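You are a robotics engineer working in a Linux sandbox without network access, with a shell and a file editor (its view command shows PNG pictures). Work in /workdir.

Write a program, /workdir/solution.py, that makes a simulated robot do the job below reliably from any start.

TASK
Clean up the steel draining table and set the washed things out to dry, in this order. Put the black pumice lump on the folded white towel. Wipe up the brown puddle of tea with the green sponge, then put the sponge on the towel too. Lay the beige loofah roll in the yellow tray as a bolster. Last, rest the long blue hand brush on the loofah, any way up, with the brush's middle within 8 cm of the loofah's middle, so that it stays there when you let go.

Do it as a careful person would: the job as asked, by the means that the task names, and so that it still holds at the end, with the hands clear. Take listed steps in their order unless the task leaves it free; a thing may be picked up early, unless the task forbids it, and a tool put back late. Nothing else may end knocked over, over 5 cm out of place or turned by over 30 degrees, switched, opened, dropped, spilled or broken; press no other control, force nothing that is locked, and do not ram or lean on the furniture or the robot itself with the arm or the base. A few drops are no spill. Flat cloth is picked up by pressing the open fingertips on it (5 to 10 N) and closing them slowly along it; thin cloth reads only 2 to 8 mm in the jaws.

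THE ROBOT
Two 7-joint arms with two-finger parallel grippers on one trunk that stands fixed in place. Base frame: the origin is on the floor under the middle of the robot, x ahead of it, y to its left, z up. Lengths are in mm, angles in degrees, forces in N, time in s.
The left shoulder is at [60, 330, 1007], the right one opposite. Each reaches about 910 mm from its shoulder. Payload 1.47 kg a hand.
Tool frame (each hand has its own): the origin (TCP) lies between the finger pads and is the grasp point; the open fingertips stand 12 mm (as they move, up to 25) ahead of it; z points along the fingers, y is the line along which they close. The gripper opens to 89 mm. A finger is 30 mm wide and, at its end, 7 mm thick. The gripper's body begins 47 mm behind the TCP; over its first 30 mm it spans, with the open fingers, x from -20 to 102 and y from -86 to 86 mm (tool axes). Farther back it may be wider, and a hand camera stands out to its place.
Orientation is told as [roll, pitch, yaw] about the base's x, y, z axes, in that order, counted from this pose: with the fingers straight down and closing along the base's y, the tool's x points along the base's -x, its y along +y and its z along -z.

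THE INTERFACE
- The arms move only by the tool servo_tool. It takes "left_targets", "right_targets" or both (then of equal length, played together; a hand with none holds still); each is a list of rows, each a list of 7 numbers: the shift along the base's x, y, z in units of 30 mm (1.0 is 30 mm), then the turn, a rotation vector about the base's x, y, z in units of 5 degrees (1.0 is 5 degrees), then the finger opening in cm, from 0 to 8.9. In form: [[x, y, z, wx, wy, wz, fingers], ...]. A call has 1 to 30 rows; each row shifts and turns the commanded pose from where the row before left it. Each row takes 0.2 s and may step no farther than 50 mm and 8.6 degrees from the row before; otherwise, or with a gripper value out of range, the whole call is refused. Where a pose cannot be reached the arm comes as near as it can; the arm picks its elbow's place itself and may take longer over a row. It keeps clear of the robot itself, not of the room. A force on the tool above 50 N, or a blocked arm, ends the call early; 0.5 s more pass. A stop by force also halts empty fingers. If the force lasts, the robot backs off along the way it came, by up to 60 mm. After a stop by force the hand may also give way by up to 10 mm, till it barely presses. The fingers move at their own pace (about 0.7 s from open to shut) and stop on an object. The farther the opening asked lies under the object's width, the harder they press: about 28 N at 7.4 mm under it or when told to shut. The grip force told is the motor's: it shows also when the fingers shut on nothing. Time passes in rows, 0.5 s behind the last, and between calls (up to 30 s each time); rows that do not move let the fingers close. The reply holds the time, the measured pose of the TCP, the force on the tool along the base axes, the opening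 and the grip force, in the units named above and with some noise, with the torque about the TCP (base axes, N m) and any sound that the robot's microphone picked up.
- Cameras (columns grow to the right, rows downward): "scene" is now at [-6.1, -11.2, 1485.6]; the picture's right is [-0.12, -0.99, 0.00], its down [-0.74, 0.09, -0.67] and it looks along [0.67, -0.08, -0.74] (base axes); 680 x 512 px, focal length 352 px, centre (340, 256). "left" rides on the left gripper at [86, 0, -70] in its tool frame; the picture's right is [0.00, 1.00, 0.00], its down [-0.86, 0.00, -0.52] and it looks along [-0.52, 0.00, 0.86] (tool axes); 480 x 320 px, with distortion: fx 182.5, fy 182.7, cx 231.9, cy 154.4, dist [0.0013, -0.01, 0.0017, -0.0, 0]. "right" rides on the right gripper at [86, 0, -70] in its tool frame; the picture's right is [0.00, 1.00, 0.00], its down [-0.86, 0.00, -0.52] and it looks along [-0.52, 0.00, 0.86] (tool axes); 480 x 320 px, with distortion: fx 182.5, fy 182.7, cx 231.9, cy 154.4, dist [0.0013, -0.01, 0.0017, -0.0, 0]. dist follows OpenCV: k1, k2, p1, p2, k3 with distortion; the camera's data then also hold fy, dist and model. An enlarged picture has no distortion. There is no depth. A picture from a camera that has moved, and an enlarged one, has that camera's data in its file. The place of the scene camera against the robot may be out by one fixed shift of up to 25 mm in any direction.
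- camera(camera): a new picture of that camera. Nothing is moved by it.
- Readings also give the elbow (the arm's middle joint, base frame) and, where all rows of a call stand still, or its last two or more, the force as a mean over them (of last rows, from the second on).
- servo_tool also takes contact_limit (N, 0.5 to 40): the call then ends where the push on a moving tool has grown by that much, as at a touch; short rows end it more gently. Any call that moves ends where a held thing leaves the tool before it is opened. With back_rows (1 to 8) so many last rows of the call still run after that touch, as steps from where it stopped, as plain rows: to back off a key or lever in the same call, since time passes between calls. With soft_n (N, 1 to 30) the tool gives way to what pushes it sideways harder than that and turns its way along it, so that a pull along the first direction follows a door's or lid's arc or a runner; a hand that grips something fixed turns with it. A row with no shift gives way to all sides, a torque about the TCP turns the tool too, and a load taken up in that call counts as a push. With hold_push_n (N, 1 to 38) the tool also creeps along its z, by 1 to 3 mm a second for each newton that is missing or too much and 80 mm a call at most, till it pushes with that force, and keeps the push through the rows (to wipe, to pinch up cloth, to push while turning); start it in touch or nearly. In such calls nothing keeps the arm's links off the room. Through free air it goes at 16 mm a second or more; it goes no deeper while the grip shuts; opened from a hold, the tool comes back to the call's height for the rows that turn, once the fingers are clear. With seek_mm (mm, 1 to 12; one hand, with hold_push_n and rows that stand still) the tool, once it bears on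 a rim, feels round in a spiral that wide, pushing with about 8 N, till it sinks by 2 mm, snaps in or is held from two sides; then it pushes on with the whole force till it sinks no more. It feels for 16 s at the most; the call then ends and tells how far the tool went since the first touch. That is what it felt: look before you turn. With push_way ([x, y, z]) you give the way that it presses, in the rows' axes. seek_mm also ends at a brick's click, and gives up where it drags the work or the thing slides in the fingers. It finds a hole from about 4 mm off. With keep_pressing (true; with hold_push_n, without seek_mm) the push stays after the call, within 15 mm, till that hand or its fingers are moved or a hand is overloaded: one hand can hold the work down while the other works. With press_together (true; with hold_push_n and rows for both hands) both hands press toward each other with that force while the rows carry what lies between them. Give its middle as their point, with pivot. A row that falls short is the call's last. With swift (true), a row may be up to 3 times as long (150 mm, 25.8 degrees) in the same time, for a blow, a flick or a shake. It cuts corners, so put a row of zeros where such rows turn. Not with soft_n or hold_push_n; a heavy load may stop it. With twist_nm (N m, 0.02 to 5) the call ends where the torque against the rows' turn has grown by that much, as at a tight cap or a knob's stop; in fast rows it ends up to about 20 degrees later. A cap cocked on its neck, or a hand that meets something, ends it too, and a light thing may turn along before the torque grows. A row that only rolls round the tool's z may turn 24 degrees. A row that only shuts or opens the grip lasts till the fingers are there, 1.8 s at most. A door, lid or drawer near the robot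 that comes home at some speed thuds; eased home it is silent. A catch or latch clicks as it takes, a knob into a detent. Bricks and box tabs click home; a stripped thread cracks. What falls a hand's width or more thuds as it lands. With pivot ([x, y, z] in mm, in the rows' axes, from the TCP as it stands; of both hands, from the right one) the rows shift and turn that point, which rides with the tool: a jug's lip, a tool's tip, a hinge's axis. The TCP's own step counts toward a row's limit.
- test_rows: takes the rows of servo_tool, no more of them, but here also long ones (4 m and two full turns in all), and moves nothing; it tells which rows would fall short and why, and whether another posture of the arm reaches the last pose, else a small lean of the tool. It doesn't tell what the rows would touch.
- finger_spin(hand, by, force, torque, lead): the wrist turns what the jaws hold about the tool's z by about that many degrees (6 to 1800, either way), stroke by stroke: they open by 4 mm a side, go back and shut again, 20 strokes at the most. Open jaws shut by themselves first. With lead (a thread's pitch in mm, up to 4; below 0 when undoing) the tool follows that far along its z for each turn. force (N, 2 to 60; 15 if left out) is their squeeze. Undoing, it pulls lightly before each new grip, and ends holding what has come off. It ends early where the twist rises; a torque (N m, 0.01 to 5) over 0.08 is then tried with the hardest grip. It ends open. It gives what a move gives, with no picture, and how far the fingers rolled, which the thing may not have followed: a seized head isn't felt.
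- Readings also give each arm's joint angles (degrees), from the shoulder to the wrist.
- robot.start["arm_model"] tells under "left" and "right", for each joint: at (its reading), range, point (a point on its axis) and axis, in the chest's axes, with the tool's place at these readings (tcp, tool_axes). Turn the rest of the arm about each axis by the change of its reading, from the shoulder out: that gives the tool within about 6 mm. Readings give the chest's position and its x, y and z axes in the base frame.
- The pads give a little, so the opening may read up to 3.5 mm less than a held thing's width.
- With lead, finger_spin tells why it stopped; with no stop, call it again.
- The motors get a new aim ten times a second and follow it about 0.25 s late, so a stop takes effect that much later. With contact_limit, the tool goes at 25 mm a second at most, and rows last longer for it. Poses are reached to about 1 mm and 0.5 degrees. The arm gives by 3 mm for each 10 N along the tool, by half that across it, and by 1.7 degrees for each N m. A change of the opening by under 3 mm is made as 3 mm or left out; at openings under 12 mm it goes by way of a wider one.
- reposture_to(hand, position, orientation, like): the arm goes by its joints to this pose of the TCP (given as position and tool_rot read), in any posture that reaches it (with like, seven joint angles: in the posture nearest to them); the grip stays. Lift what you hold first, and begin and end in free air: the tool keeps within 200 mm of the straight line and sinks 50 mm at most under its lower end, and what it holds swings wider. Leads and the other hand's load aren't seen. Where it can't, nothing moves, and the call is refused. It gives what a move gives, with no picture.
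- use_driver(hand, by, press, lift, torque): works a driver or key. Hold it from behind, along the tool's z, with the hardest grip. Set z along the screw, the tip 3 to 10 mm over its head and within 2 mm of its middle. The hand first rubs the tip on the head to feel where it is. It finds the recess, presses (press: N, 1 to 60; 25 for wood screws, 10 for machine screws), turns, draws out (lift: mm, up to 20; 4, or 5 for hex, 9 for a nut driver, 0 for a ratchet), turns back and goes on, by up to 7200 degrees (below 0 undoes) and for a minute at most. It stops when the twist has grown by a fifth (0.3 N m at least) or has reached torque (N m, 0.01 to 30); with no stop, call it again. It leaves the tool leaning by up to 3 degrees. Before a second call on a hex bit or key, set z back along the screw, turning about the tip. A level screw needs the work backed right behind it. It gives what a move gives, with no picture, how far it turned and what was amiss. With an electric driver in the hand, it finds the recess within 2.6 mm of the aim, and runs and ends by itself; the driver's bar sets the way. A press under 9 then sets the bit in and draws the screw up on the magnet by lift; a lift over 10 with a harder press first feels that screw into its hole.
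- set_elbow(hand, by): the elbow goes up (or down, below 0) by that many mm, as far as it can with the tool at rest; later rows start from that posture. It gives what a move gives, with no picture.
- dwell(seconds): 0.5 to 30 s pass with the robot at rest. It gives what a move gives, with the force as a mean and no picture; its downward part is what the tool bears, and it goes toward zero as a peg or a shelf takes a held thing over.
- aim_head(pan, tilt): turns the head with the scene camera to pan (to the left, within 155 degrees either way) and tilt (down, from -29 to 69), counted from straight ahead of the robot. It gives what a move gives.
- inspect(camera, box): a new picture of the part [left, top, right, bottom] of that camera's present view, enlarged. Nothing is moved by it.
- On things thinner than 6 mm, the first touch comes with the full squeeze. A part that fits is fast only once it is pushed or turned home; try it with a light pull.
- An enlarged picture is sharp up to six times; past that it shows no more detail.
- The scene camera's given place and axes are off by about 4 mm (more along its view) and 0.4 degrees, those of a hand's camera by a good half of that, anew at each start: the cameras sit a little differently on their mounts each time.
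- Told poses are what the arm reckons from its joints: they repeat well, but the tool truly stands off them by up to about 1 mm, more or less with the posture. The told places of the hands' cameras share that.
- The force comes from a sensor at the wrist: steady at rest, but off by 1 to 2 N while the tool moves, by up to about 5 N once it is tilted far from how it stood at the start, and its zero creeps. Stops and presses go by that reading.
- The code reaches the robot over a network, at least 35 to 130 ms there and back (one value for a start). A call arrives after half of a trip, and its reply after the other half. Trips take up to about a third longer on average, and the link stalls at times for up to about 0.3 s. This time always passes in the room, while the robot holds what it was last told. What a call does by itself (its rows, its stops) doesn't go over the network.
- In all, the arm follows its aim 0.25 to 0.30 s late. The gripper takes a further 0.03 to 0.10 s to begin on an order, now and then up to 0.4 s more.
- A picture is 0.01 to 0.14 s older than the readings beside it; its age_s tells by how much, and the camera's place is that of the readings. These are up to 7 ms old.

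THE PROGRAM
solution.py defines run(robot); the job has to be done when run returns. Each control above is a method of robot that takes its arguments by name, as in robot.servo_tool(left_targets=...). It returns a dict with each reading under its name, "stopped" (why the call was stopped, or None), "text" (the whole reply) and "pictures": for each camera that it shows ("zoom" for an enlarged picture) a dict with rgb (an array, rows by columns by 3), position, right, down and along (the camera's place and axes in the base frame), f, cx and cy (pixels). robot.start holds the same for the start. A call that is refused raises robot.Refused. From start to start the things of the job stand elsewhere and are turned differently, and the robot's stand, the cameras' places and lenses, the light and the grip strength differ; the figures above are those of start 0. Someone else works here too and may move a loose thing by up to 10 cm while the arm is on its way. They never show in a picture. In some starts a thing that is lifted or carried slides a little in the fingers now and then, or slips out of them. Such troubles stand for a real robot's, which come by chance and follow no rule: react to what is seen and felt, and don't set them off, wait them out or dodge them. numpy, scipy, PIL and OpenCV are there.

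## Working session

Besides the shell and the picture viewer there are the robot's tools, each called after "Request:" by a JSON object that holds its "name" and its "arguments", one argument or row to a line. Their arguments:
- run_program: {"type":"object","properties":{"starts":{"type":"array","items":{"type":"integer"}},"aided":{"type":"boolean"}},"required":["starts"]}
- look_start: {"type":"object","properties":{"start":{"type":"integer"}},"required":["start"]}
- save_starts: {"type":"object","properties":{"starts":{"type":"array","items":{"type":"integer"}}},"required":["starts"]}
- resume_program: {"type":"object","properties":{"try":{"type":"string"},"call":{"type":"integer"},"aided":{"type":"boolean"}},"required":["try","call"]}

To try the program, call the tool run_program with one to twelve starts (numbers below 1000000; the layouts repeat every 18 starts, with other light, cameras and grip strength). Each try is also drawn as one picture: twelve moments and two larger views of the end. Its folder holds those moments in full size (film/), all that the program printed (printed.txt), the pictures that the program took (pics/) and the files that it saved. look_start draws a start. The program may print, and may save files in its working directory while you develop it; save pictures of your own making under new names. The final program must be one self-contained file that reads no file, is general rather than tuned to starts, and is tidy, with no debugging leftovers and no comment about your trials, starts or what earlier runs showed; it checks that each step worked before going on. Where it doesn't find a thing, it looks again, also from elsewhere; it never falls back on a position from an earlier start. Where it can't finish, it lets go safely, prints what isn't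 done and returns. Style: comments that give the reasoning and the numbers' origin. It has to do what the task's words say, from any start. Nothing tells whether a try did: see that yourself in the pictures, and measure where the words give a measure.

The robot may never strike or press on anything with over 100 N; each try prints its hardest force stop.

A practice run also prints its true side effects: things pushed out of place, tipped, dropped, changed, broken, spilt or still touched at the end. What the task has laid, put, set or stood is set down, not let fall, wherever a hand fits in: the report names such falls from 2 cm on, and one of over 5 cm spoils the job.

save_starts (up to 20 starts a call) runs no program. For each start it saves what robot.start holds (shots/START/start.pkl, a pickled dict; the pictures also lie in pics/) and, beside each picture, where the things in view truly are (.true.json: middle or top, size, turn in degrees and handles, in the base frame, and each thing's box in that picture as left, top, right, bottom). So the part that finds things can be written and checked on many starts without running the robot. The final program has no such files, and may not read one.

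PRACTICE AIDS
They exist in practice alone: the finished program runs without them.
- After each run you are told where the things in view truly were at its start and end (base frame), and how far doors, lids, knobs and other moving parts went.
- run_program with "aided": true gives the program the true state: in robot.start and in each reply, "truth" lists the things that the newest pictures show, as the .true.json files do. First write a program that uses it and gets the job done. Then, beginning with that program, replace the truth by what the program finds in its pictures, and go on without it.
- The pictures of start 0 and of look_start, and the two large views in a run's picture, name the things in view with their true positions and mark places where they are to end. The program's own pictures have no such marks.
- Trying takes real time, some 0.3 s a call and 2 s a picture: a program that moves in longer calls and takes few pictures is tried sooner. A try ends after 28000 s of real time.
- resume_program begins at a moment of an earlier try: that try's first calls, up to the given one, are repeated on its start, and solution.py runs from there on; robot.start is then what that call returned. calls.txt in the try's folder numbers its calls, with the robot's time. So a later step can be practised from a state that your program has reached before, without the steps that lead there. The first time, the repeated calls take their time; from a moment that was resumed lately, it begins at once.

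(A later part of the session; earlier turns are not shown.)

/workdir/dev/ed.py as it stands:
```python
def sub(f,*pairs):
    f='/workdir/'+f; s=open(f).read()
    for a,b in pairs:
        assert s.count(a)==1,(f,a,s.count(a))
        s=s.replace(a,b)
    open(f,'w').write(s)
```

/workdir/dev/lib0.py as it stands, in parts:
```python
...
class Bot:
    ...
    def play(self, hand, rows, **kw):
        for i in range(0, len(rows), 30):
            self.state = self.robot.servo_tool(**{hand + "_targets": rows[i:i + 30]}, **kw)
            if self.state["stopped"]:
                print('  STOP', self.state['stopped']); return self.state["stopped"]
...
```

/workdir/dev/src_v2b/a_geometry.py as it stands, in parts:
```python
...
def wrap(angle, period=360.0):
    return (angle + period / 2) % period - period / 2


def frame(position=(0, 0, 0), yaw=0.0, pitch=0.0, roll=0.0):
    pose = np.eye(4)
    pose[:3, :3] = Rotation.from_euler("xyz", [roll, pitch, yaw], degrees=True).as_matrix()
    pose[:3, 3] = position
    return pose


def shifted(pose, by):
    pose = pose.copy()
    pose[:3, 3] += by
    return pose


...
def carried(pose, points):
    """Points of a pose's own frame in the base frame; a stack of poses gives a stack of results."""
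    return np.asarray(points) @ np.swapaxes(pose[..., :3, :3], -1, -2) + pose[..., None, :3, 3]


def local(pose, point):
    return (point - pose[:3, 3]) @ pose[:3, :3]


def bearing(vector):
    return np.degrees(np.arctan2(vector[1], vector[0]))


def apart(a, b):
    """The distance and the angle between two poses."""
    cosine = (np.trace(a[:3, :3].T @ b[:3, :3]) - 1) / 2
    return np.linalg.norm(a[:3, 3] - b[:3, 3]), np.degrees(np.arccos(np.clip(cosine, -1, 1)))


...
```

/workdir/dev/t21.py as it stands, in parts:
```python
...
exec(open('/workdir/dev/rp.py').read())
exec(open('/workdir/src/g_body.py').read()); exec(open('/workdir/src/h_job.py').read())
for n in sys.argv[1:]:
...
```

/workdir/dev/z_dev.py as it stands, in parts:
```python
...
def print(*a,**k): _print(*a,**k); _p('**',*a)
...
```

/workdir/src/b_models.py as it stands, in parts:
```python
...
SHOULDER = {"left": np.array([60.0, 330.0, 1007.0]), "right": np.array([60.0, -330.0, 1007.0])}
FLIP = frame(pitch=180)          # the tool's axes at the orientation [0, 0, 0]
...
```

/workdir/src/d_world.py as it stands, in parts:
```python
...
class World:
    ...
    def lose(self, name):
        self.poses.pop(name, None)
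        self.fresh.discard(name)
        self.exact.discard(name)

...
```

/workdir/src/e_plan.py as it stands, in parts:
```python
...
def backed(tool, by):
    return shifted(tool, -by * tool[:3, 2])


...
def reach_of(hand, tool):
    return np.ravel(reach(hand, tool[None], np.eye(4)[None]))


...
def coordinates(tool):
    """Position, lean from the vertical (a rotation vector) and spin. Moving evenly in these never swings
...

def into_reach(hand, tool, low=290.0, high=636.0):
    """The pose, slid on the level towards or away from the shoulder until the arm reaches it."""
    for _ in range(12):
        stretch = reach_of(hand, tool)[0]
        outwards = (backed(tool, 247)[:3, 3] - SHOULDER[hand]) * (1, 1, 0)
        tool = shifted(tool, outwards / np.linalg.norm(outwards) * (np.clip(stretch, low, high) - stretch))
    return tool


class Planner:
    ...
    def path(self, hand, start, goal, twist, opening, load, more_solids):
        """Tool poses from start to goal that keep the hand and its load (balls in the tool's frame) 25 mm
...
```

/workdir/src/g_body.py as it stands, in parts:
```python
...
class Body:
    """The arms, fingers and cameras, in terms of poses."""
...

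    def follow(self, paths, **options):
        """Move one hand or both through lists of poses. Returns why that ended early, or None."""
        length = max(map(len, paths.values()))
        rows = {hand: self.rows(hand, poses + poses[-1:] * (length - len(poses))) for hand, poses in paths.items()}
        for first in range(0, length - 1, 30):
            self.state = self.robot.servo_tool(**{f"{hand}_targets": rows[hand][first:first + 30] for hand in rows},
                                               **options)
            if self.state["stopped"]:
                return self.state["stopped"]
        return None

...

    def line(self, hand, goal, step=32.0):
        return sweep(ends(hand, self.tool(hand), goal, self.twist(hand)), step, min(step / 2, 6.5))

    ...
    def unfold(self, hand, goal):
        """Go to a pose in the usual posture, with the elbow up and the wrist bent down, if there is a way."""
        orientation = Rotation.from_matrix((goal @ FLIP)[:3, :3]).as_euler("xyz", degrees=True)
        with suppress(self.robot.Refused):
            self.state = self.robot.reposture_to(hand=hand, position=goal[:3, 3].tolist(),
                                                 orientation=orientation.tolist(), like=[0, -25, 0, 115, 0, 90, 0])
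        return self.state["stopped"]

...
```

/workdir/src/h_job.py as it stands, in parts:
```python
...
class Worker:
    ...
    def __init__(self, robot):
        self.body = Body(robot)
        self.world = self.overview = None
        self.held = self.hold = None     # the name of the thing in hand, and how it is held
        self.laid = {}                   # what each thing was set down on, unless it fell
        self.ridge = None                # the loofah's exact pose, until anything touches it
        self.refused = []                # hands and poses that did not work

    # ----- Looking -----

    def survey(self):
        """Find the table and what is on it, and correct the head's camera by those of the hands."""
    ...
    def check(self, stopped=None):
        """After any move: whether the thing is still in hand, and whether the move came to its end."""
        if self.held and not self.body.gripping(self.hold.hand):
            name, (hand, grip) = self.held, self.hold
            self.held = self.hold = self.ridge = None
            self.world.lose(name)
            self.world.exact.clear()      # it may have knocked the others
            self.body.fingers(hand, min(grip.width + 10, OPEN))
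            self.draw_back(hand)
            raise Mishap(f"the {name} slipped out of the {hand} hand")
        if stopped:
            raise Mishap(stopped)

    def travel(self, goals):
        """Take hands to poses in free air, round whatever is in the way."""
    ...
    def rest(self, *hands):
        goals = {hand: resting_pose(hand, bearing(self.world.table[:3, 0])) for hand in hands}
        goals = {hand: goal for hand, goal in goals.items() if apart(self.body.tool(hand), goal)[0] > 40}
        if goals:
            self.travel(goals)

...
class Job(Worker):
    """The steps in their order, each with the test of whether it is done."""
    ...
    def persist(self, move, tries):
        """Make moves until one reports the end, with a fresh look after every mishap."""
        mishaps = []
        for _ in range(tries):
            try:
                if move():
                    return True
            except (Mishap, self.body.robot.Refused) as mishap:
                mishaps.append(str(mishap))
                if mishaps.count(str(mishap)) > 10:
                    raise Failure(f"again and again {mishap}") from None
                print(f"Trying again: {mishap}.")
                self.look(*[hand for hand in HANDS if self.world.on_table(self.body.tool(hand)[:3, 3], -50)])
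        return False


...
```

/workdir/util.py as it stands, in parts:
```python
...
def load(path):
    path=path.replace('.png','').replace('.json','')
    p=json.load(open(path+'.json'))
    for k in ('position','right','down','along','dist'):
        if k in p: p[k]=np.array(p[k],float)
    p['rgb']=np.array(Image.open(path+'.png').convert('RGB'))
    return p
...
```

```bash
cd /workdir && ls runs | tail -60 | tr '\n' ' '; echo; sed -n 1,200p runs/050_start109/trace.txt | cut -c1-200 | grep -n -E "STOP|PRESS|route|\*\*" | head -70; cat dev/e41.py dev/e42.py dev/t38.py dev/t37.py
```

```text
042_start58 042_start60 042_start61 042_start62 042_start63 042_start65 042_start66 042_start69 042_start70 042_start71 043_start57 044_start72 044_start73 044_start74 044_start75 044_start77 044_start81 044_start82 044_start83 044_start85 044_start86 044_start87 044_start88 045_start1001 045_start10010 045_start11011 045_start12012 045_start2002 045_start3003 045_start4004 045_start5005 045_start6006 045_start7007 045_start8008 045_start9009 046_start100 046_start101 046_start102 046_start103 046_start104 046_start105 046_start106 046_start107 047_start100 047_start82 048_start82 049_start101 049_start14 050_start105 050_start107 050_start108 050_start109 050_start110 050_start111 050_start112 050_start113 050_start114 050_start115 050_start116 050_start117 
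1:[  0   0.0] ** inject {'sponge': 1, 'brush': 2} ['sponge', 'loofah']
6:[ 10  22.9] route pumice 2.7 L[x2 w46 lean22 st340 tw93 b108] towel L[x2 w46 lean22 st553 tw-1 b83] (519,-199,928)
10:[ 18  39.9] route pumice 0.1 L[x2 w46 lean22 st328 tw88 b107] towel L[x2 w46 lean22 st553 tw-1 b83] (519,-199,928)
16:[ 31  66.7] ** INJECTED wrong belief of sponge by 61
17:[ 31  66.7] route sponge 0.2 R[x-2 w66 lean12 st387 tw48 b98] towel R[x-2 w66 lean12 st471 tw2 b97] (615,-202,930)
19:[ 34  72.8] route sponge 0.2 R[x-2 w66 lean12 st437 tw37 b94] towel R[x-2 w66 lean12 st471 tw2 b97] (615,-202,930)
23:[ 43  88.4] ** INJECTED slip of sponge at [500. -18. 923.]
25:[ 45  92.3] ** Trying again: the sponge slipped out of the right hand.
27:[ 47  92.3] route sponge 0.2 R[x-2 w66 lean12 st442 tw37 b94] towel R[x-2 w66 lean12 st471 tw2 b97] (615,-202,930)
36:[ 70 136.5] route sponge 0.0 R[x-2 w66 lean12 st449 tw-8 b107] towel R[x-2 w66 lean12 st473 tw-14 b97] (615,-202,930)
41:[ 80 152.3] ** INJECTED wrong belief of loofah by 96
42:[ 80 152.3] route loofah 4.8 L[x28 w61 lean21 st584 tw65 b93] tray L[x28 w61 lean21 st535 tw85 b88] (689,123,894)
44:[ 84 162.3] route loofah 1.6 L[x-2 w61 lean12 st506 tw64 b98] tray L[x-2 w61 lean12 st585 tw-72 b98] (689,123,894)
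46:[ 87 169.2] route loofah 1.6 L[x-2 w61 lean12 st497 tw66 b99] tray L[x-2 w61 lean12 st585 tw-72 b98] (689,123,894)
50:[ 95 184.9] route loofah 1.3 L[x-2 w61 lean12 st498 tw66 b99] tray L[x-2 w61 lean12 st585 tw-72 b98] (689,123,894)
55:[106 207.2] route brush 16.0 R[x97 w63 lean42 st626 tw66 b77] meet(686,37,1025)-164 R[x97 w63 lean50 st421 tw-24 b65] L[x48 w36 lean60 st477 tw27 b76]
57:[111 223.4] route brush 11.5 R[x99 w36 lean42 st609 tw68 b82] meet(687,-43,1105)-164 R[x99 w36 lean90 st373 tw-15 b62] L[x51 w36 lean90 st451 tw16 b44]
61:[119 242.1] route brush 5.4 R[x99 w36 lean42 st610 tw68 b82] meet(687,-43,1105)-164 R[x99 w36 lean90 st373 tw-15 b62] L[x51 w36 lean90 st451 tw16 b44]
62:[121 247.0] ** INJECTED slip of brush at [ 790. -218.  981.]
64:[123 250.7] ** Trying again: the brush slipped out of the right hand.
68:[132 266.6] route brush 12.9 R[x30 w36 lean25 st602 tw58 b87] table R[x30 w36 lean25 st465 tw-32 b81] (637,-44,890)
72:[142 294.6] route brush 10.0 R[x30 w36 lean25 st599 tw58 b87] table R[x30 w36 lean25 st465 tw-32 b81] (637,-44,890)
77:[152 317.6] route brush 1.3 L[x51 w36 lean15 st537 tw38 b90] loofah L[x51 w36 lean17 st584 tw-74 b102] (684,94,954)
78:[153 325.8]   STOP stopped in row 18 (right hand): the arm was blocked; the commanded pose is now the measured one
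79:[153 325.8] ** Trying again: stopped in row 18 (right hand): the arm was blocked; the commanded pose is now the measured one.
81:[154 325.8] route brush 1.3 L[x51 w36 lean15 st537 tw38 b90] loofah L[x51 w36 lean17 st584 tw-74 b102] (684,94,954)
85:[163 346.1] route brush 1.1 L[x51 w36 lean15 st532 tw38 b90] loofah L[x51 w36 lean17 st584 tw-74 b102] (684,94,954)
96:[191 409.4]   STOP stopped in row 17 (right hand): the arm was blocked (forearm on something outside); the commanded pose is now the measured one
97:[191 409.4] ** Trying again: stopped in row 17 (right hand): the arm was blocked (forearm on something outside); the commanded pose is now the measured one.
104:[212 456.0] ** Trying again: stopped in row 10 (left hand): the force on the tool changed by as much as was asked; the commanded pose now lies on the row's line, as far along as the tool got.
113:[235 509.6] ** Trying again: the left hand got no proper hold.
120:[256 559.3] ** Trying again: stopped in row 14 (left hand): the force on the tool changed by as much as was asked; the commanded pose now lies on the row's line, as far along as the tool got.
129:[280 612.2] ** Trying again: the left hand got no proper hold.
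136:[302 660.8] ** Trying again: stopped in row 12 (left hand): the force on the tool changed by as much as was asked; the commanded pose now lies on the row's line, as far along as the tool got.
143:[323 711.0] ** Trying again: the left arm fell short.
154:[356 780.5] ** Trying again: the right hand got no proper hold.
184:[458 1015.9] route brush 5.3 L[x52 w36 lean18 st516 tw-56 b112] loofah L[x52 w36 lean20 st626 tw96 b104] (708,91,954)
188:[467 1036.5] route brush 5.0 L[x52 w36 lean18 st505 tw-60 b112] loofah L[x52 w36 lean20 st626 tw96 b104] (708,91,954)
191:[471 1045.9] route brush 5.0 L[x52 w36 lean20 st636 tw97 b108] loofah L[x52 w36 lean20 st626 tw96 b104] (708,91,954)

def _run(rec):
    job=Job(rec); job.survey(); b=job.body; w=job.world; yaw=bearing(w.table[:3,0]); job.rest('left')
    for x,y,z in ((280,-120,90),(240,-120,90),(200,-120,90),(240,-60,90),(200,-160,90),(240,-120,140),(240,-120,90)):
        job.travel({'right':w.poses['towel']@frame((0,0,120))@inverse(frame(yaw=bearing(w.poses['towel'][:3,0])))@looking((0,0,0),-60,10)})
        job.travel({'right':frame(SHOULDER['right'],yaw)@looking((x,y,z),-20)})
        v=job.view('scene')
        print(x,y,z,b.state['right_elbow'],b.state['right_joint angles'],{n:round(float(Fitter(n,[v],w.poses).judge(w.poses[n]).seen),2) for n in ('towel','brush')})

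def _run(rec):
    job=Job(rec); job.survey(); b=job.body; w=job.world; job.rest(*HANDS)
    for x in (-42,-70):
        job.look(); P=w.poses['brush']; best=None
        for yaw,tilt in product((0,180),(0,12,22,32)):
            depth=9; pad=10*np.cos(np.radians(tilt))+15*abs(np.sin(np.radians(tilt)))-depth
            tool=backed(frame((x,0,19.5-0.068*x))@frame(pad*UP,yaw,tilt)@FLIP,fingertip(22)-10)
            g=Grip(tool,22,12,0); c=strain('right',P[None],tool[None])[0,0]+job.planner('brush').taking(Hold('right',g))[0]+tilt/20
            if best is None or c<best[0]: best=c,g
        print('cost',best[0])
        for _ in range(3):
            if not job.held: job.take('brush',Hold('right',best[1]))
        for k in range(3):
            job.look('right'); T=[t for t in b.robot.camera(camera='scene')['truth'] if 'brush' in t['name']][0]
            print(x,b.width('right'),b.state['right_grasp_force'],T['centre'],T.get('tilt'),w.poses['brush'][:3,3].round(),b.state['right_moment'],b.state['right_wrist_force'])
            if k<2: b.slide('right',shifted(b.tool('right'),np.array([-60,0,40])*(1 if k==0 else -1)))
        job.touch_down(P@best[1].tool); job.let_go()
exec(open('/workdir/dev/rp.py').read())
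for d in sorted(glob.glob('/workdir/runs/04[0146]_*')):
    n=os.path.basename(d); r=Run(n); L=r.looks[0]; T=L['truth'].get('towel')
    if not T: continue
    calls=[c for c in r.pics if c<=L['call']][-3:]
    V=[r.view(c,L['shift'],L['table']) for c in calls]
    P=frame(T[0],T[1]); V[0].hide(covering('towel',shifted(P,-50*L['table'][:3,1])))
    w=World(L['table']); w.poses={k:p for k,p in L['poses'].items() if k not in('towel','pumice')}
    w.locate('towel',V[:1]); a='towel' in w.poses; w.lose('towel')
    w.locate('towel',V); Q=w.poses.get('towel')
    print(n,a,None if Q is None else ((Q[:2,3]-T[0][:2]).round(),round(wrap(bearing(Q[:3,0])-T[1],180))))
exec(open('/workdir/dev/rp.py').read())
for d in sorted(glob.glob('/workdir/runs/*/rec.pkl')):
    n=d.split('/')[-2]; s=int(n.split('start')[1])
    if s%18!=10: continue
    try: r=Run(n)
    except Exception as e: print(n,e); continue
    print(n,'start',r.R['start']['right_position'],r.R['start']['right_elbow'],r.R['start']['right_joint angles'])
    k=0
    for L in r.looks:
        if 'after' not in L or 'towel' not in L['after']: continue
        st=L['state']; rest=frame(SHOULDER['right'],bearing(L['table'][:3,0]))@np.array([280,-120,90,1])
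        if np.linalg.norm(np.array(st['right_position'])-rest[:3])>45: continue
        v=r.view(L['call']+1,L['shift'],L['table']); T=L['truth'].get('towel'); P=frame(T[0],T[1]) if T else L['after']['towel']
        print('   ',L['call'],'seen %.2f'%Fitter('towel',[v],L['after']).judge(P).seen,st['right_elbow'],st['right_joint angles']); k+=1
        if k>=3: break
```

```bash
cd /workdir && cat src/d_world.py; cat dev/t14.py; cat dev/e40.py
```

```text
def turn_between(name, a, b):
    """The angle between two poses of a thing, apart from turns that leave its look the same."""
    return min(apart(a, frame(yaw=yaw) @ b)[1] for yaw in range(0, 360, SHAPES[name].period))


class World:
    """Where the table, the things and the tea are believed to be."""

    def __init__(self, table):
        self.table = table
        self.poses = {}
        self.fresh = set()               # the things that the latest look confirmed
        self.exact = set()               # the things whose poses were measured from close by
        self.wet = np.zeros((0, 3))      # points of the puddle

    def on_table(self, points, margin=0.0):
        return (np.abs(local(self.table, points)[..., :2]) < TABLE / 2 - margin).all()

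    def over(self, name, points, margin=0.0):
        """Whether points lie within the footprint of the towel, the tray or the loofah."""
        half = np.abs(SHAPES[name].painted[0]).max(0)[:2]
        return name in self.poses and (np.abs(local(self.poses[name], points)[..., :2]) < half - margin).all()

    def near_tea(self, points, margin):
        return (np.linalg.norm(self.wet[::7, None, :2] - points[:, :2], axis=-1) < margin).any()

    def floor(self, point, name=None):
        """The height of what a thing would lie on at a point, or None off the table."""
        if name == "brush" and self.over("tray", point, -10):      # it is longer than the tray
            return LEVEL["loofah" if self.over("loofah", point, -10) else "rim"]
        for bearer in ("towel", "tray"):
            if name not in ("towel", "tray", "dispenser") and self.over(bearer, point, 10):
                return LEVEL[bearer]
        return TOP if self.on_table(point, -15) else None

    def lose(self, name):
        self.poses.pop(name, None)
        self.fresh.discard(name)
        self.exact.discard(name)

    def assume(self, name, pose):
        """Take a pose from the hand that holds the thing."""
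        self.lose(name)
        self.poses[name] = pose

    def stance_of(self, name):
        return max(SHAPES[name].stances, key=lambda lying: lying[2, :3] @ self.poses[name][2, :3])

    def update(self, views, held=None):
        """Look for everything that is not in hand. The first view is the head's."""
        self.fresh = set()
        for name in SHAPES:
            if name != held:
                self.locate(name, views[:1] if name in HEAD_ONLY else views)
            if name == "towel" and name not in self.poses:      # a shoulder may hide it; a rough place will do
                self.locate(name, views)

    def locate(self, name, views):
        """Follow a thing from where it was, and search the whole table for it too: it may have been moved."""
        fitter, floor = Fitter(name, views, self.poses), partial(self.floor, name=name)
        best = fitter.search(floor)
        there = fitter.judge(self.poses[name]) if name in self.poses else None
        if there:
            followed = fitter.refine(there.pose)
            if best is None or fitter.merit(best.pose, floor) < 1.08 * fitter.merit(followed.pose, floor):
                best = followed
            if not self.outweighs(best, there):
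                best = there
        if best and name in ("sponge", "loofah", "brush"):
            best = self.propped_up(fitter, best)
        if not best or best.fit < 0.45 or best.seen < 0.4:
            if there and there.seen > 0.5 and there.fit < -0.3 and name not in BYSTANDERS:
                self.lose(name)
            return

        # A hand's camera within 330 mm is good to 3 mm; a view from afar overrules that only plainly.
        pose = self.facing_the_room(best.pose) if name == "dispenser" else best.pose
        close = [share > 0.7 and np.linalg.norm(pose[:3, 3] - view.position) < 330
                 for view, (_, _, share) in zip(views, fitter.sums(pose))]
        if any(close):
            pose = fitter.refine(pose, trust=np.where(close, 1, 0.2)).pose
            self.exact.add(name)
        elif name in self.exact and self.much_the_same(name, best._replace(pose=pose), views[0]):
            pose = there.pose
        else:
            self.exact.discard(name)
        self.poses[name] = pose
        self.fresh.add(name)

    def much_the_same(self, name, sighting, view):
        """The head's camera may be 14 mm out, or 25 on what is small and dark or half hidden. It cannot tell
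        a thing's height at all, so places are compared at the same height on its line of sight."""
        known = self.poses[name]
        place = view.unproject(view.project(sighting.pose[None, :3, 3]), known[2, 3])[0]
        return np.linalg.norm(place - known[:3, 3]) < (25 if name == "pumice" or sighting.seen < 0.8 else 14) \
            and (name in ("pumice", "cup") or turn_between(name, sighting.pose, known) < 10)

    @staticmethod
    def outweighs(new, old):
        """The less is seen of a thing's old place, the more it takes to show that it has left: a hidden
        thing's mirror image in the steel would draw it away. Nobody moves a thing by over 100 mm."""
        if old.seen > 0.8:
            return new.fit > old.fit + 0.03
        if old.seen > 0.4:
            return new.fit > max(old.fit + 0.2, 0.6) and new.seen > 0.4
        return new.fit > 0.7 and new.seen > 0.7 and apart(new.pose, old.pose)[0] < 130

    def propped_up(self, fitter, flat):
        """A thing that has been dropped may lean on another, and the brush rocks on the loofah by a few
        degrees. It takes two views to tell. A slight tilt anywhere else is an error of the fit."""
        def in_two_views(sighting):
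            return np.count_nonzero(fitter.sums(sighting.pose)[:, 2] > 0.4) >= 2

        if flat.fit > 0.7 or not in_two_views(flat):
            return flat
        free = fitter.refine(flat.pose, FREEDOMS, step=16)
        rocks = fitter.name == "brush" and self.over("tray", flat.pose[:3, 3], -10)
        plainly = free.fit > flat.fit + 0.15 and (rocks or not nearly(free.pose, flat.pose, 12, 10))
        return free if plainly and in_two_views(free) and underside(fitter.name, free.pose) > TOP - 10 else flat

    def facing_the_room(self, pose):
        """The spout looks the same from both ends; the dispenser's body is at the end by the wall."""
        if pose[:3, 0] @ self.table[:3, 0] > 0:
            return pose
        return pose @ frame(SPOUT.middle * (2, 2, 0), 180)

    def tea(self, view):
        """The patches of tea in a view, plainest first, and the part of the table that the view shows.
        Both are points on the table top, 2 mm apart. The outer 24 mm are left out: the edge is rounded and
        known to 10 mm only, and the face below it can look as brown as tea."""
        steps = [np.arange(-size / 2 + 24, size / 2 - 24, 2.0) for size in TABLE]
        grid = carried(self.table, np.stack(np.meshgrid(*steps, [0.0], indexing="ij"), -1)[:, :, 0])
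        covered = view.mask([points for name, pose in self.poses.items()
                             for points in covering(name, pose)], grow=4) > 0
        layers = np.dstack([view.chroma[..., 0] - view.chroma[..., 1], view.light, view.clear & ~covered])
        plan = cv2.remap(layers.astype(np.float32), view.project(grid).astype(np.float32), None, cv2.INTER_LINEAR)
        warmth, light, bare = cv2.GaussianBlur(plan[..., 0], (0, 0), 0.7), plan[..., 1], plan[..., 2] > 0.99

        # An opening with a 100 mm disc takes a puddle away and leaves the tint of the steel round it.
        disc, square = cv2.getStructuringElement(cv2.MORPH_ELLIPSE, (51, 51)), np.ones((7, 7), np.uint8)
        rise = warmth - cv2.morphologyEx(np.where(bare, warmth, 0.7).astype(np.float32), cv2.MORPH_OPEN, disc)
        patches = []
        for level in (0.09, 0.13, 0.18, 0.24):
            _, labels, stats, _ = cv2.connectedComponentsWithStats(((rise > level) & bare).astype(np.uint8))
            for label in np.flatnonzero(stats[1:, cv2.CC_STAT_AREA] >= 6) + 1:
                # The steel mirrors the yellow things in the same brown, but softly and no darker than
                # itself. Within 6 mm of its edge, tea makes it darker by about 0.33 (as a logarithm).
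                patch = (labels == label).astype(np.uint8)
                outside, inside = cv2.dilate(patch, square) > patch, cv2.erode(patch, square) < patch
                step = np.median(light[outside]) - np.median(light[inside])
                if 0.15 < step < 0.55:
                    patches.append((step ** 2 * inside.sum(), patch > 0))
        taken, found = np.zeros_like(bare), []
        for _, patch in sorted(patches, key=lambda entry: -entry[0]):
            if not taken[patch].any():
                taken |= patch
                found.append(grid[patch])
        return found, grid[bare]

    def recheck_tea(self, view):
        """What is left of the puddle or has been smeared from it. A part that is hidden is still wet."""
        patches, bare = self.tea(view)
        hidden = cKDTree(bare).query(self.wet)[0] > 3
        self.wet = np.vstack([self.wet[hidden], *(patch for patch in patches if self.near_tea(patch, 30))])
# replay all recorded looks with the present World.update, carrying the belief along; print errors
exec(open('/workdir/dev/rp.py').read())
import time
def replay(n,lo=0,hi=9999,show=True):
    r=Run(n); w=None; prev=None
    for L in r.looks:
        if 'after' not in L or not lo<=L['call']<=hi: continue
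        _,V=r.look(L['call']+1)
        if w is None: w=World(L['table']); w.poses=dict(L['poses'])
        for nm in list(w.poses):
            if nm not in L['poses']: w.lose(nm)
        if prev and prev['held'] and prev['held']!=L['held'] and prev['held'] in L['poses']: w.poses[prev['held']]=L['poses'][prev['held']]
        if L['held']:
            w.poses[L['held']]=L['after'][L['held']]
            for v in V: v.hide(covering(L['held'],w.poses[L['held']]))
        t=time.time(); w.update(V,L['held']); out=[]
        for nm in SHAPES:
            if nm not in w.poses: out.append(nm[:3]+'--'); continue
            P=w.poses[nm]; tag=nm[:3]+('#' if nm==L['held'] else '' if nm in w.fresh else '?')+('!' if nm in w.exact else '')
            if nm in L['truth']:
                T=L['truth'][nm]; d=P[:3,3]-T[0]; dy=wrap(bearing(P[:3,0])-T[1],SHAPES[nm].period) if nm!='cup' else 0
                if np.abs(d).max()>5 or abs(dy)>(4 if nm!='pumice' else 14): tag+='(%.0f,%.0f,%.0f|%.0f)'%(*d,dy)
            out.append(tag)
        print(L['call']+1,len(V),' '.join(out),'%.1fs'%(time.time()-t)); prev=L
if __name__=='__main__':
    a=sys.argv[1:]; replay(a[0],*map(int,a[1:]))

# ---- fault injection, to exercise the recovery code (development only) ----
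import random
_run0=_run; _J=[None]
_wrap(Job,'__init__',after=lambda s,r,robot:_J.__setitem__(0,s))
_rng=random.Random(1); _wrong={}
class _Slip:
    def __init__(s,robot):
        s._r=robot; s.start=robot.start; s.Refused=robot.Refused
        _rng.seed(int(robot.start['pictures']['scene']['rgb'].astype(int).sum()))
        names=['pumice','sponge','loofah','brush']
        s.plan={n:_rng.choice([1,1,2,2,3] if n!='brush' else [1,2,2,3,4,5]) for n in _rng.sample(names,2)}
        _wrong.update({n:1 for n in _rng.sample(names+['towel','tray'],2)})
        print('inject',s.plan,list(_wrong))
    def __getattr__(s,n):
        f=getattr(s._r,n)
        if n!='servo_tool': return f
        def g(**kw):
            j=_J[0]
            if j and j.held in s.plan and set(kw)=={j.hold.hand+'_targets'}:
                key=j.hold.hand+'_targets'; rows=kw[key]
                if np.abs(np.array(rows)[:,:6]).sum()>0.5:
                    s.plan[j.held]-=1
                    if s.plan[j.held]==0:
                        del s.plan[j.held]; k=_rng.randint(1,min(len(rows),28)); o=rows[-1][6]
                        f(**{key:rows[:k]+[[0]*6+[min(j.hold.grip.width/10+2.4,8.9)]]*2})
                        r=dict(f(**{key:[[0]*6+[o]]*2})); r['stopped']='the held thing left the tool'
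                        print('INJECTED slip of',j.held,'at',np.round(r[j.hold.hand+'_position']))
                        return r
            return f(**kw)
        return g
def _mislead(s,name,goals,via=None): pass
_find0=Worker.find
def _find(s,*names):
    _find0(s,*names)
    for n in names:
        if n in _wrong and len(names)==2 and (n in('towel','tray'))==bool(s.held) and n!=s.held:
            del _wrong[n]; a=_rng.uniform(0,6.283); d=_rng.uniform(40,100); P=s.world.poses[n]
            Q=frame(P[:3,3]+d*np.array([np.cos(a),np.sin(a),0]),_rng.uniform(-25,25))@frame(-P[:3,3])@P
            s.world.poses[n]=Q; print('INJECTED wrong belief of',n,'by %.0f'%d)
Worker.find=_find
def _run(rec): _run0(_Slip(rec))
```

```bash
cd /workdir && cat > dev/t39.py <<'E'
import pickle,sys,numpy as np
exec(open('/workdir/dev/rp.py').read())
n=sys.argv[1]; lo,hi=int(sys.argv[2]),int(sys.argv[3]); hand=sys.argv[4] if len(sys.argv)>4 else 'right'
R=pickle.load(open('/workdir/runs/%s/rec.pkl'%n,'rb')); T=R['looks'][0]['table']
print('table yaw',bearing(T[:3,0]),'shoulder',local(T,SHOULDER[hand]).round())
for i,(c,kw,k) in enumerate(R['log'],1):
    if lo<=i<=hi and (hand+'_targets' in kw or kw.get('hand')==hand):
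        print(i,c,len(kw.get(hand+'_targets',[])),'tcp',local(T,np.array(k[hand+'_position'])).round(),'rot',np.round(k[hand+'_tool_rot']),'elb',local(T,np.array(k[hand+'_elbow'])).round(),'j',np.round(k[hand+'_joint angles']),(k.get('stopped') or '')[:70])
E
python3 dev/t39.py 050_start109 130 195; python3 - <<'E'
import pickle
R=pickle.load(open('/workdir/runs/050_start109/rec.pkl','rb'))
for k,v in R['start']['arm_model']['right'].items(): print(k,v)
E
```

```text
table yaw 0.5 shoulder [-640. -401.  147.]
135 servo_tool 21 tcp [  43. -245.  125.] rot [   0.   24. -112.] elb [-420. -371.  346.] j [  9.  38.  -3.  66.  26.  66. -70.] 
138 servo_tool 2 tcp [  43. -245.  125.] rot [   0.   24. -112.] elb [-420. -371.  346.] j [  9.  38.  -3.  66.  26.  66. -70.] 
139 servo_tool 5 tcp [  50. -233.   84.] rot [   0.   24. -112.] elb [-411. -367.  334.] j [ 10.  41.  -2.  68.  26.  61. -70.] 
140 servo_tool 13 tcp [  57. -212.   35.] rot [  -0.   25. -112.] elb [-397. -358.  314.] j [ 11.  46.  -1.  68.  26.  56. -71.] 
141 servo_tool 2 tcp [  57. -212.   36.] rot [  -0.   25. -112.] elb [-397. -359.  314.] j [ 11.  46.  -1.  68.  26.  56. -71.] 
142 servo_tool 8 tcp [  57. -212.   85.] rot [  -0.   25. -112.] elb [-402. -360.  322.] j [ 11.  44.  -1.  63.  25.  62. -68.] 
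143 servo_tool 23 tcp [ -91. -121.   94.] rot [  -0.   25. -179.] elb [-543. -316.  415.] j [ 50.  16. -22. 108. -10.  36.  37.] 
146 servo_tool 1 tcp [ -91. -120.   78.] rot [   0.   25. -180.] elb [-538. -310.  412.] j [ 50.  18. -22. 109. -10.  34.  38.] 
147 servo_tool 9 tcp [ -90. -120.   48.] rot [   0.   24. -179.] elb [-530. -302.  405.] j [ 50.  20. -21. 111. -10.  30.  38.] 
148 servo_tool 18 tcp [ -90. -120.   36.] rot [   0.   25. -179.] elb [-526. -299.  402.] j [ 50.  21. -21. 111. -10.  28.  39.] stopped in row 11 (right hand): the force on the tool changed by as mu
149 servo_tool 10 tcp [ -90. -120.   36.] rot [   0.   25. -179.] elb [-527. -299.  402.] j [ 50.  21. -21. 112. -10.  27.  39.] 
150 servo_tool 10 tcp [-128. -119.  117.] rot [   0.   25. -179.] elb [-569. -340.  430.] j [ 54.   8. -22. 114. -16.  38.  42.] 
153 servo_tool 18 tcp [-344. -496.  230.] rot [ -1.   2. 162.] elb [-768. -518.  389.] j [ 33. -44. -33. 126. -22.  90.  26.] stopped in row 18 (right hand): the arm was blocked; the commanded pos
188 servo_tool 17 tcp [ -50. -200.  240.] rot [   0.   15. -180.] elb [-517. -318.  405.] j [ 45.  21. -32.  76.   7.  72.  15.] 
191 servo_tool 17 tcp [-350. -512.  236.] rot [ -0.   1. 162.] elb [-770. -505.  394.] j [ 29. -42. -32. 125. -21.  92.  22.] stopped in row 17 (right hand): the arm was blocked (forearm on someth
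at [37.45, -9.51, 1.66, 99.74, 0.17, 89.73, -140.8]
range [[-175.0, 175.0], [-116.0, 118.0], [-175.0, 175.0], [-3.0, 181.0], [-175.0, 175.0], [-95.0, 178.0], [-175.0, 175.0]]
point [[60.0, -330.0, 0.0], [60.0, -330.0, 0.0], [21.6, -359.4, 289.0], [61.7, -326.7, 297.6], [327.6, -110.3, 373.8], [327.6, -110.3, 373.8], [386.7, -62.5, 276.8]]
axis [[0.0, 0.0, 1.0], [-0.6081, 0.7938, 0.0], [-0.1311, -0.1005, 0.9863], [-0.6306, 0.7761, -0.0048], [0.7761, 0.6306, -0.004], [-0.6306, 0.7761, -0.0018], [0.0017, -0.001, -1.0]]
slides [False, False, False, False, False, False, False]
tcp [387.0, -62.6, 127.0]
tool_axes [[-1.0, 0.0019, -0.0017], [0.0019, 1.0, -0.001], [0.0017, -0.001, -1.0]]
```

```bash
cd /workdir && cp -r src dev/src_v2c && python3 - <<'E'
import sys; sys.path.insert(0,'/workdir/dev')
from ed import sub
s=open('src/g_body.py').read()
a=s.index('    def follow(self, paths'); b=s.index('    def line(self')
new='''    def stopped(self):
        """Why the last call ended early, in words that do not depend on the row, or None."""
        return self.state["stopped"] and self.state["stopped"].split(";")[0].split(": ")[-1]

    def follow(self, paths, **options):
        """Move one hand or both through lists of poses of one length. Returns why that ended early, or None."""
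        rows = {hand: self.rows(hand, poses) for hand, poses in paths.items()}
        for first in range(0, max(map(len, rows.values())), 30):
            self.state = self.robot.servo_tool(**{f"{hand}_targets": rows[hand][first:first + 30] for hand in rows},
                                               **options)
            if self.stopped():
                return self.stopped()
        return None

    def swing(self, paths):
        """Follow long paths in stages of 20 degrees, with the elbows kept up. An elbow drifts sideways by
        some 3 mm for each degree that the hand leans over or the wrist goes round the shoulder, and the
        drying rack hangs only 240 mm beside the right shoulder, at the elbow's height."""
        length = max(map(len, paths.values()))
        paths = {hand: poses + poses[-1:] * (length - len(poses)) for hand, poses in paths.items()}
        angles = np.hstack([[(*coordinates(pose)[3:5], bearing(outwards(hand, pose))) for pose in poses]
                            for hand, poses in paths.items()])
        first = 0
        for last in range(1, length):
            if last < length - 1 and np.abs(wrap(angles[last + 1] - angles[first])).max() < 20:
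                continue
            stage = {hand: poses[first:last + 1] for hand, poses in paths.items()}
            stopped, first = self.follow(stage), last
            if stopped and "blocked" in stopped:      # do not stay leaning on whatever that is
                for hand, poses in stage.items():
                    reached = np.argmin([sum(apart(self.tool(hand), pose)) for pose in poses])
                    self.follow({hand: self.line(hand, poses[reached]) + poses[reached::-1]})
                    self.raise_elbow(hand, 0)
            for hand in paths:
                stopped = stopped or self.raise_elbow(hand, 50)
            if stopped:
                return stopped
        return None

    def raise_elbow(self, hand, play):
        """Bring an elbow back over the line from the shoulder to the wrist, if it is off by more than the play."""
        if abs(np.cross(outwards(hand, self.tool(hand)), self.state[f"{hand}_elbow"] - SHOULDER[hand])[2]) < play:
            return None
        self.state = self.robot.set_elbow(hand=hand, by=120)
        return self.stopped()

'''
s=s[:a]+new+s[b:]
s=s.replace('''like=[0, -25, 0, 115, 0, 90, 0])
        return self.state["stopped"]''','''like=[0, -25, 0, 115, 0, 90, 0])
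        return self.stopped()''')
open('src/g_body.py','w').write(s)
sub('src/e_plan.py',('''def into_reach(hand, tool, low=290.0, high=636.0):
    """The pose, slid on the level towards or away from the shoulder until the arm reaches it."""
    for _ in range(12):
        stretch = reach_of(hand, tool)[0]
        outwards = (backed(tool, 247)[:3, 3] - SHOULDER[hand]) * (1, 1, 0)
        tool = shifted(tool, outwards / np.linalg.norm(outwards) * (np.clip(stretch, low, high) - stretch))
''','''def outwards(hand, tool):
    """The level direction from the shoulder to the wrist."""
    way = (backed(tool, 247)[:3, 3] - SHOULDER[hand]) * (1, 1, 0)
    return way / np.linalg.norm(way)


def into_reach(hand, tool, low=290.0, high=636.0):
    """The pose, slid on the level towards or away from the shoulder until the arm reaches it."""
    for _ in range(12):
        stretch = reach_of(hand, tool)[0]
        tool = shifted(tool, outwards(hand, tool) * (np.clip(stretch, low, high) - stretch))
'''))
sub('src/h_job.py',('''            self.held = self.hold = self.ridge = None
            self.world.lose(name)
            self.world.exact.clear()      # it may have knocked the others
''','''            self.held = self.hold = None
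            self.world.lose(name)
            # It may have knocked the others: the brush reaches 190 mm from the hand, the tray 125 from the roll.
            self.world.exact.clear()
            if self.ridge is not None and np.linalg.norm((self.ridge - self.body.tool(hand))[:2, 3]) < 330:
                self.ridge = None
'''),
('''        """Make moves until one reports the end, with a fresh look after every mishap."""''',
'''        """Make moves until one reports the end, with a fresh look after every mishap. An arm that keeps
        running into something is not sent there again."""'''),
('''mishaps.count(str(mishap)) > 10:''','''mishaps.count(str(mishap)) > (2 if "blocked" in str(mishap) else 10):'''))
E
cat > dev/e43.py <<'E'

def _run(rec):
    job=Job(rec); job.survey(); b=job.body; w=job.world; T=w.table; job.rest('left')
    def P(p,rot): return frame(carried(T,[p])[0],rot[2],rot[1],rot[0])@FLIP
    f=Body.follow
    def g(s,paths,**o):
        r=f(s,paths,**o); print('  ',len(paths.get('right',[])),local(T,np.array(s.state['right_elbow'])).round(),np.round(s.state['right_joint angles']),r); return r
    Body.follow=g
    e=Body.raise_elbow
    def h(s,hand,play):
        st=s.state; r=e(s,hand,play)
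        if s.state is not st: print('   raised',hand,local(T,np.array(s.state[hand+'_elbow'])).round(),np.round(s.state[hand+'_joint angles']),'%.1f s'%(s.state['time_s']-st['time_s']),r)
        return r
    Body.raise_elbow=h
    for seq in ([((43,-245,160),(0,24,-112)),((-91,-121,160),(0,25,-179)),((-128,-119,160),(0,25,-179))],[((-50,-200,240),(0,15,-180))],[((-150,100,160),(0,0,-150))]):
        for p,rot in seq:
            print('to',p,rot); job.travel({'right':P(p,rot)})
        print('rest'); job.rest('right')
    # the old way, in one call, to exercise the reaction to a blocked arm
    for p,rot in [((43,-245,160),(0,24,-112)),((-91,-121,160),(0,25,-179)),((-128,-119,160),(0,25,-179))]:
        b.follow({'right':b.line('right',P(p,rot))})
    print('rest from the old posture'); job.rest('right')
E
dev/x.sh e43; awk 'length>120' src/*.py
```

```text
(no output)
```

Request:
{"name": "run_program", "arguments": {
  "starts": [109],
  "aided": true
}}

```text
start 109: the program ran to its end; ended at 93 s after 49 calls; force stops 0; side effects: none; picture: runs/051_start109/film.png
truly, at the start (base frame, mm): pumice lump middle [438.0, 420.0, 874.0], turned -66.0 degrees; folded hand towel middle [570.0, -200.0, 887.0], turned 180.0 degrees; sponge middle [500.0, -20.0, 876.0]; loofah middle [638.0, 357.0, 891.0], turned 65.0 degrees; pocket finds tray inside top [689.0, 123.0, 864.0], turned -96.0 degrees; hand brush middle [852.0, -143.0, 899.0], turned -116.0 degrees; dosing cup middle [516.0, 350.0, 888.0], turned 180.0 degrees; pocket finds tray middle [689.0, 123.0, 880.0], turned -96.0 degrees
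truly, at the end (base frame, mm): pumice lump middle [438.0, 420.0, 874.0], turned -66.0 degrees; folded hand towel middle [570.0, -200.0, 887.0], turned 180.0 degrees; sponge middle [500.0, -20.0, 876.0]; loofah middle [638.0, 357.0, 891.0], turned 65.0 degrees; pocket finds tray inside top [689.0, 123.0, 864.0], turned -96.0 degrees; hand brush middle [852.0, -143.0, 899.0], turned -116.0 degrees; dosing cup middle [516.0, 350.0, 888.0], turned 180.0 degrees
truly, parts that move: sensor soap dispenser power button slides from 0 (shut) to 3 (open) mm: -0 at the start, -0 to -0 on the way, -0 at the end; sensor soap dispenser pump rod slides from 0 (shut) to 13 (open) mm: -0 at the start, -0 to -0 on the way, -0 at the end
  68. -45.] None
   4 [-411. -424.  337.] [-13.  42.  35.  61.  -3.  68. -55.] None
to (-91, -121, 160) (0, 25, -179)
   14 [-513. -376.  415.] [  2.  16.  26.  97. -14.  48.  15.] None
   6 [-534. -363.  423.] [ 10.  12.  23. 102. -24.  47.  44.] None
to (-128, -119, 160) (0, 25, -179)
   6 [-565. -367.  433.] [ 10.   6.  24. 109. -22.  46.  45.] None
rest
   9 [-701. -395.  438.] [  4. -22.  11. 128.   1.  60.  22.] None
   5 [-747. -400.  424.] [ -0. -31.   1. 131.   1.  73.  14.] None
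   5 [-762. -395.  418.] [ -6. -34.  -8. 127.  -4.  85.   6.] None
   3 [-761. -395.  418.] [ -7. -34. -10. 126.  -6.  88.   4.] None
to (-50, -200, 240) (0, 15, -180)
   6 [-716. -401.  435.] [ -2. -25.  -2. 121.  -1.  81.  10.] None
   8 [-590. -389.  440.] [ 6. -0.  9. 99. -3. 71. 20.] None
   6 [-501. -363.  408.] [ 12.  19.  12.  76. -10.  73.  25.] None
rest
   11 [-686. -400.  441.] [  0. -19.   2. 116.   0.  77.  13.] None
   6 [-752. -395.  422.] [ -6. -32.  -8. 125.  -4.  86.   5.] None
   3 [-761. -392.  418.] [ -8. -34. -10. 126.  -6.  88.   3.] None
to (-150, 100, 160) (0, 0, -150)
   5 [-753. -396.  422.] [ -3. -33.  -2. 127.  -1.  85.   8.] None
   5 [-712. -398.  436.] [  4. -24.   8. 123.   3.  81.  14.] None
   7 [-602. -376.  441.] [ 11.  -2.  20. 104.   1.  77.  22.] None
   11 [-444. -209.  262.] [ 41.  58.  21.  20. -18. 103.  21.] None
rest
   12 [-642. -396.  445.] [ 19. -10.   7. 113.   1.  77.  20.] None
   6 [-723. -421.  432.] [ 12. -27.  -2. 125.  -1.  82.  16.] None
   4 [-755. -422.  421.] [  6. -33.  -9. 127.  -5.  86.  12.] None
   5 [-767. -419.  415.] [  2. -35. -17. 126.  -9.  89.   8.] None
   raised right [-753. -371.  420.] [-16. -34.  -4. 126.  -2.  88.  -1.] 1.1 s None
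   22 [-417. -387.  345.] [  2.  38.   8.  60.  17.  70. -64.] None
   19 [-548. -342.  424.] [ 36.  11.  -5. 102. -16.  45.  39.] None
   6 [-572. -356.  433.] [ 37.   6.  -4. 109. -18.  46.  42.] None
rest from the old posture
   9 [-689. -441.  438.] [ 30. -22. -11. 128.  -9.  60.  30.] None
   5 [-742. -465.  419.] [ 25. -33. -18. 130. -11.  74.  25.] None
   raised right [-745. -420.  424.] [  8. -31.  -5. 130.  -3.  73.  17.] 1.1 s None
   5 [-765. -416.  416.] [  2. -35. -14. 127.  -7.  86.   9.] None
   raised right [-765. -416.  416.] [  2. -35. -14. 127.  -7.  86.   9.] 0.8 s None
   3 [-765. -415.  417.] [  0. -35. -16. 125.  -9.  89.   7.] None
   raised right [-766. -415.  416.] [  0. -35. -16. 125.  -9.  89.   7.] 0.9 s None
cpu 4 s, sim 93 s, 49 calls
```

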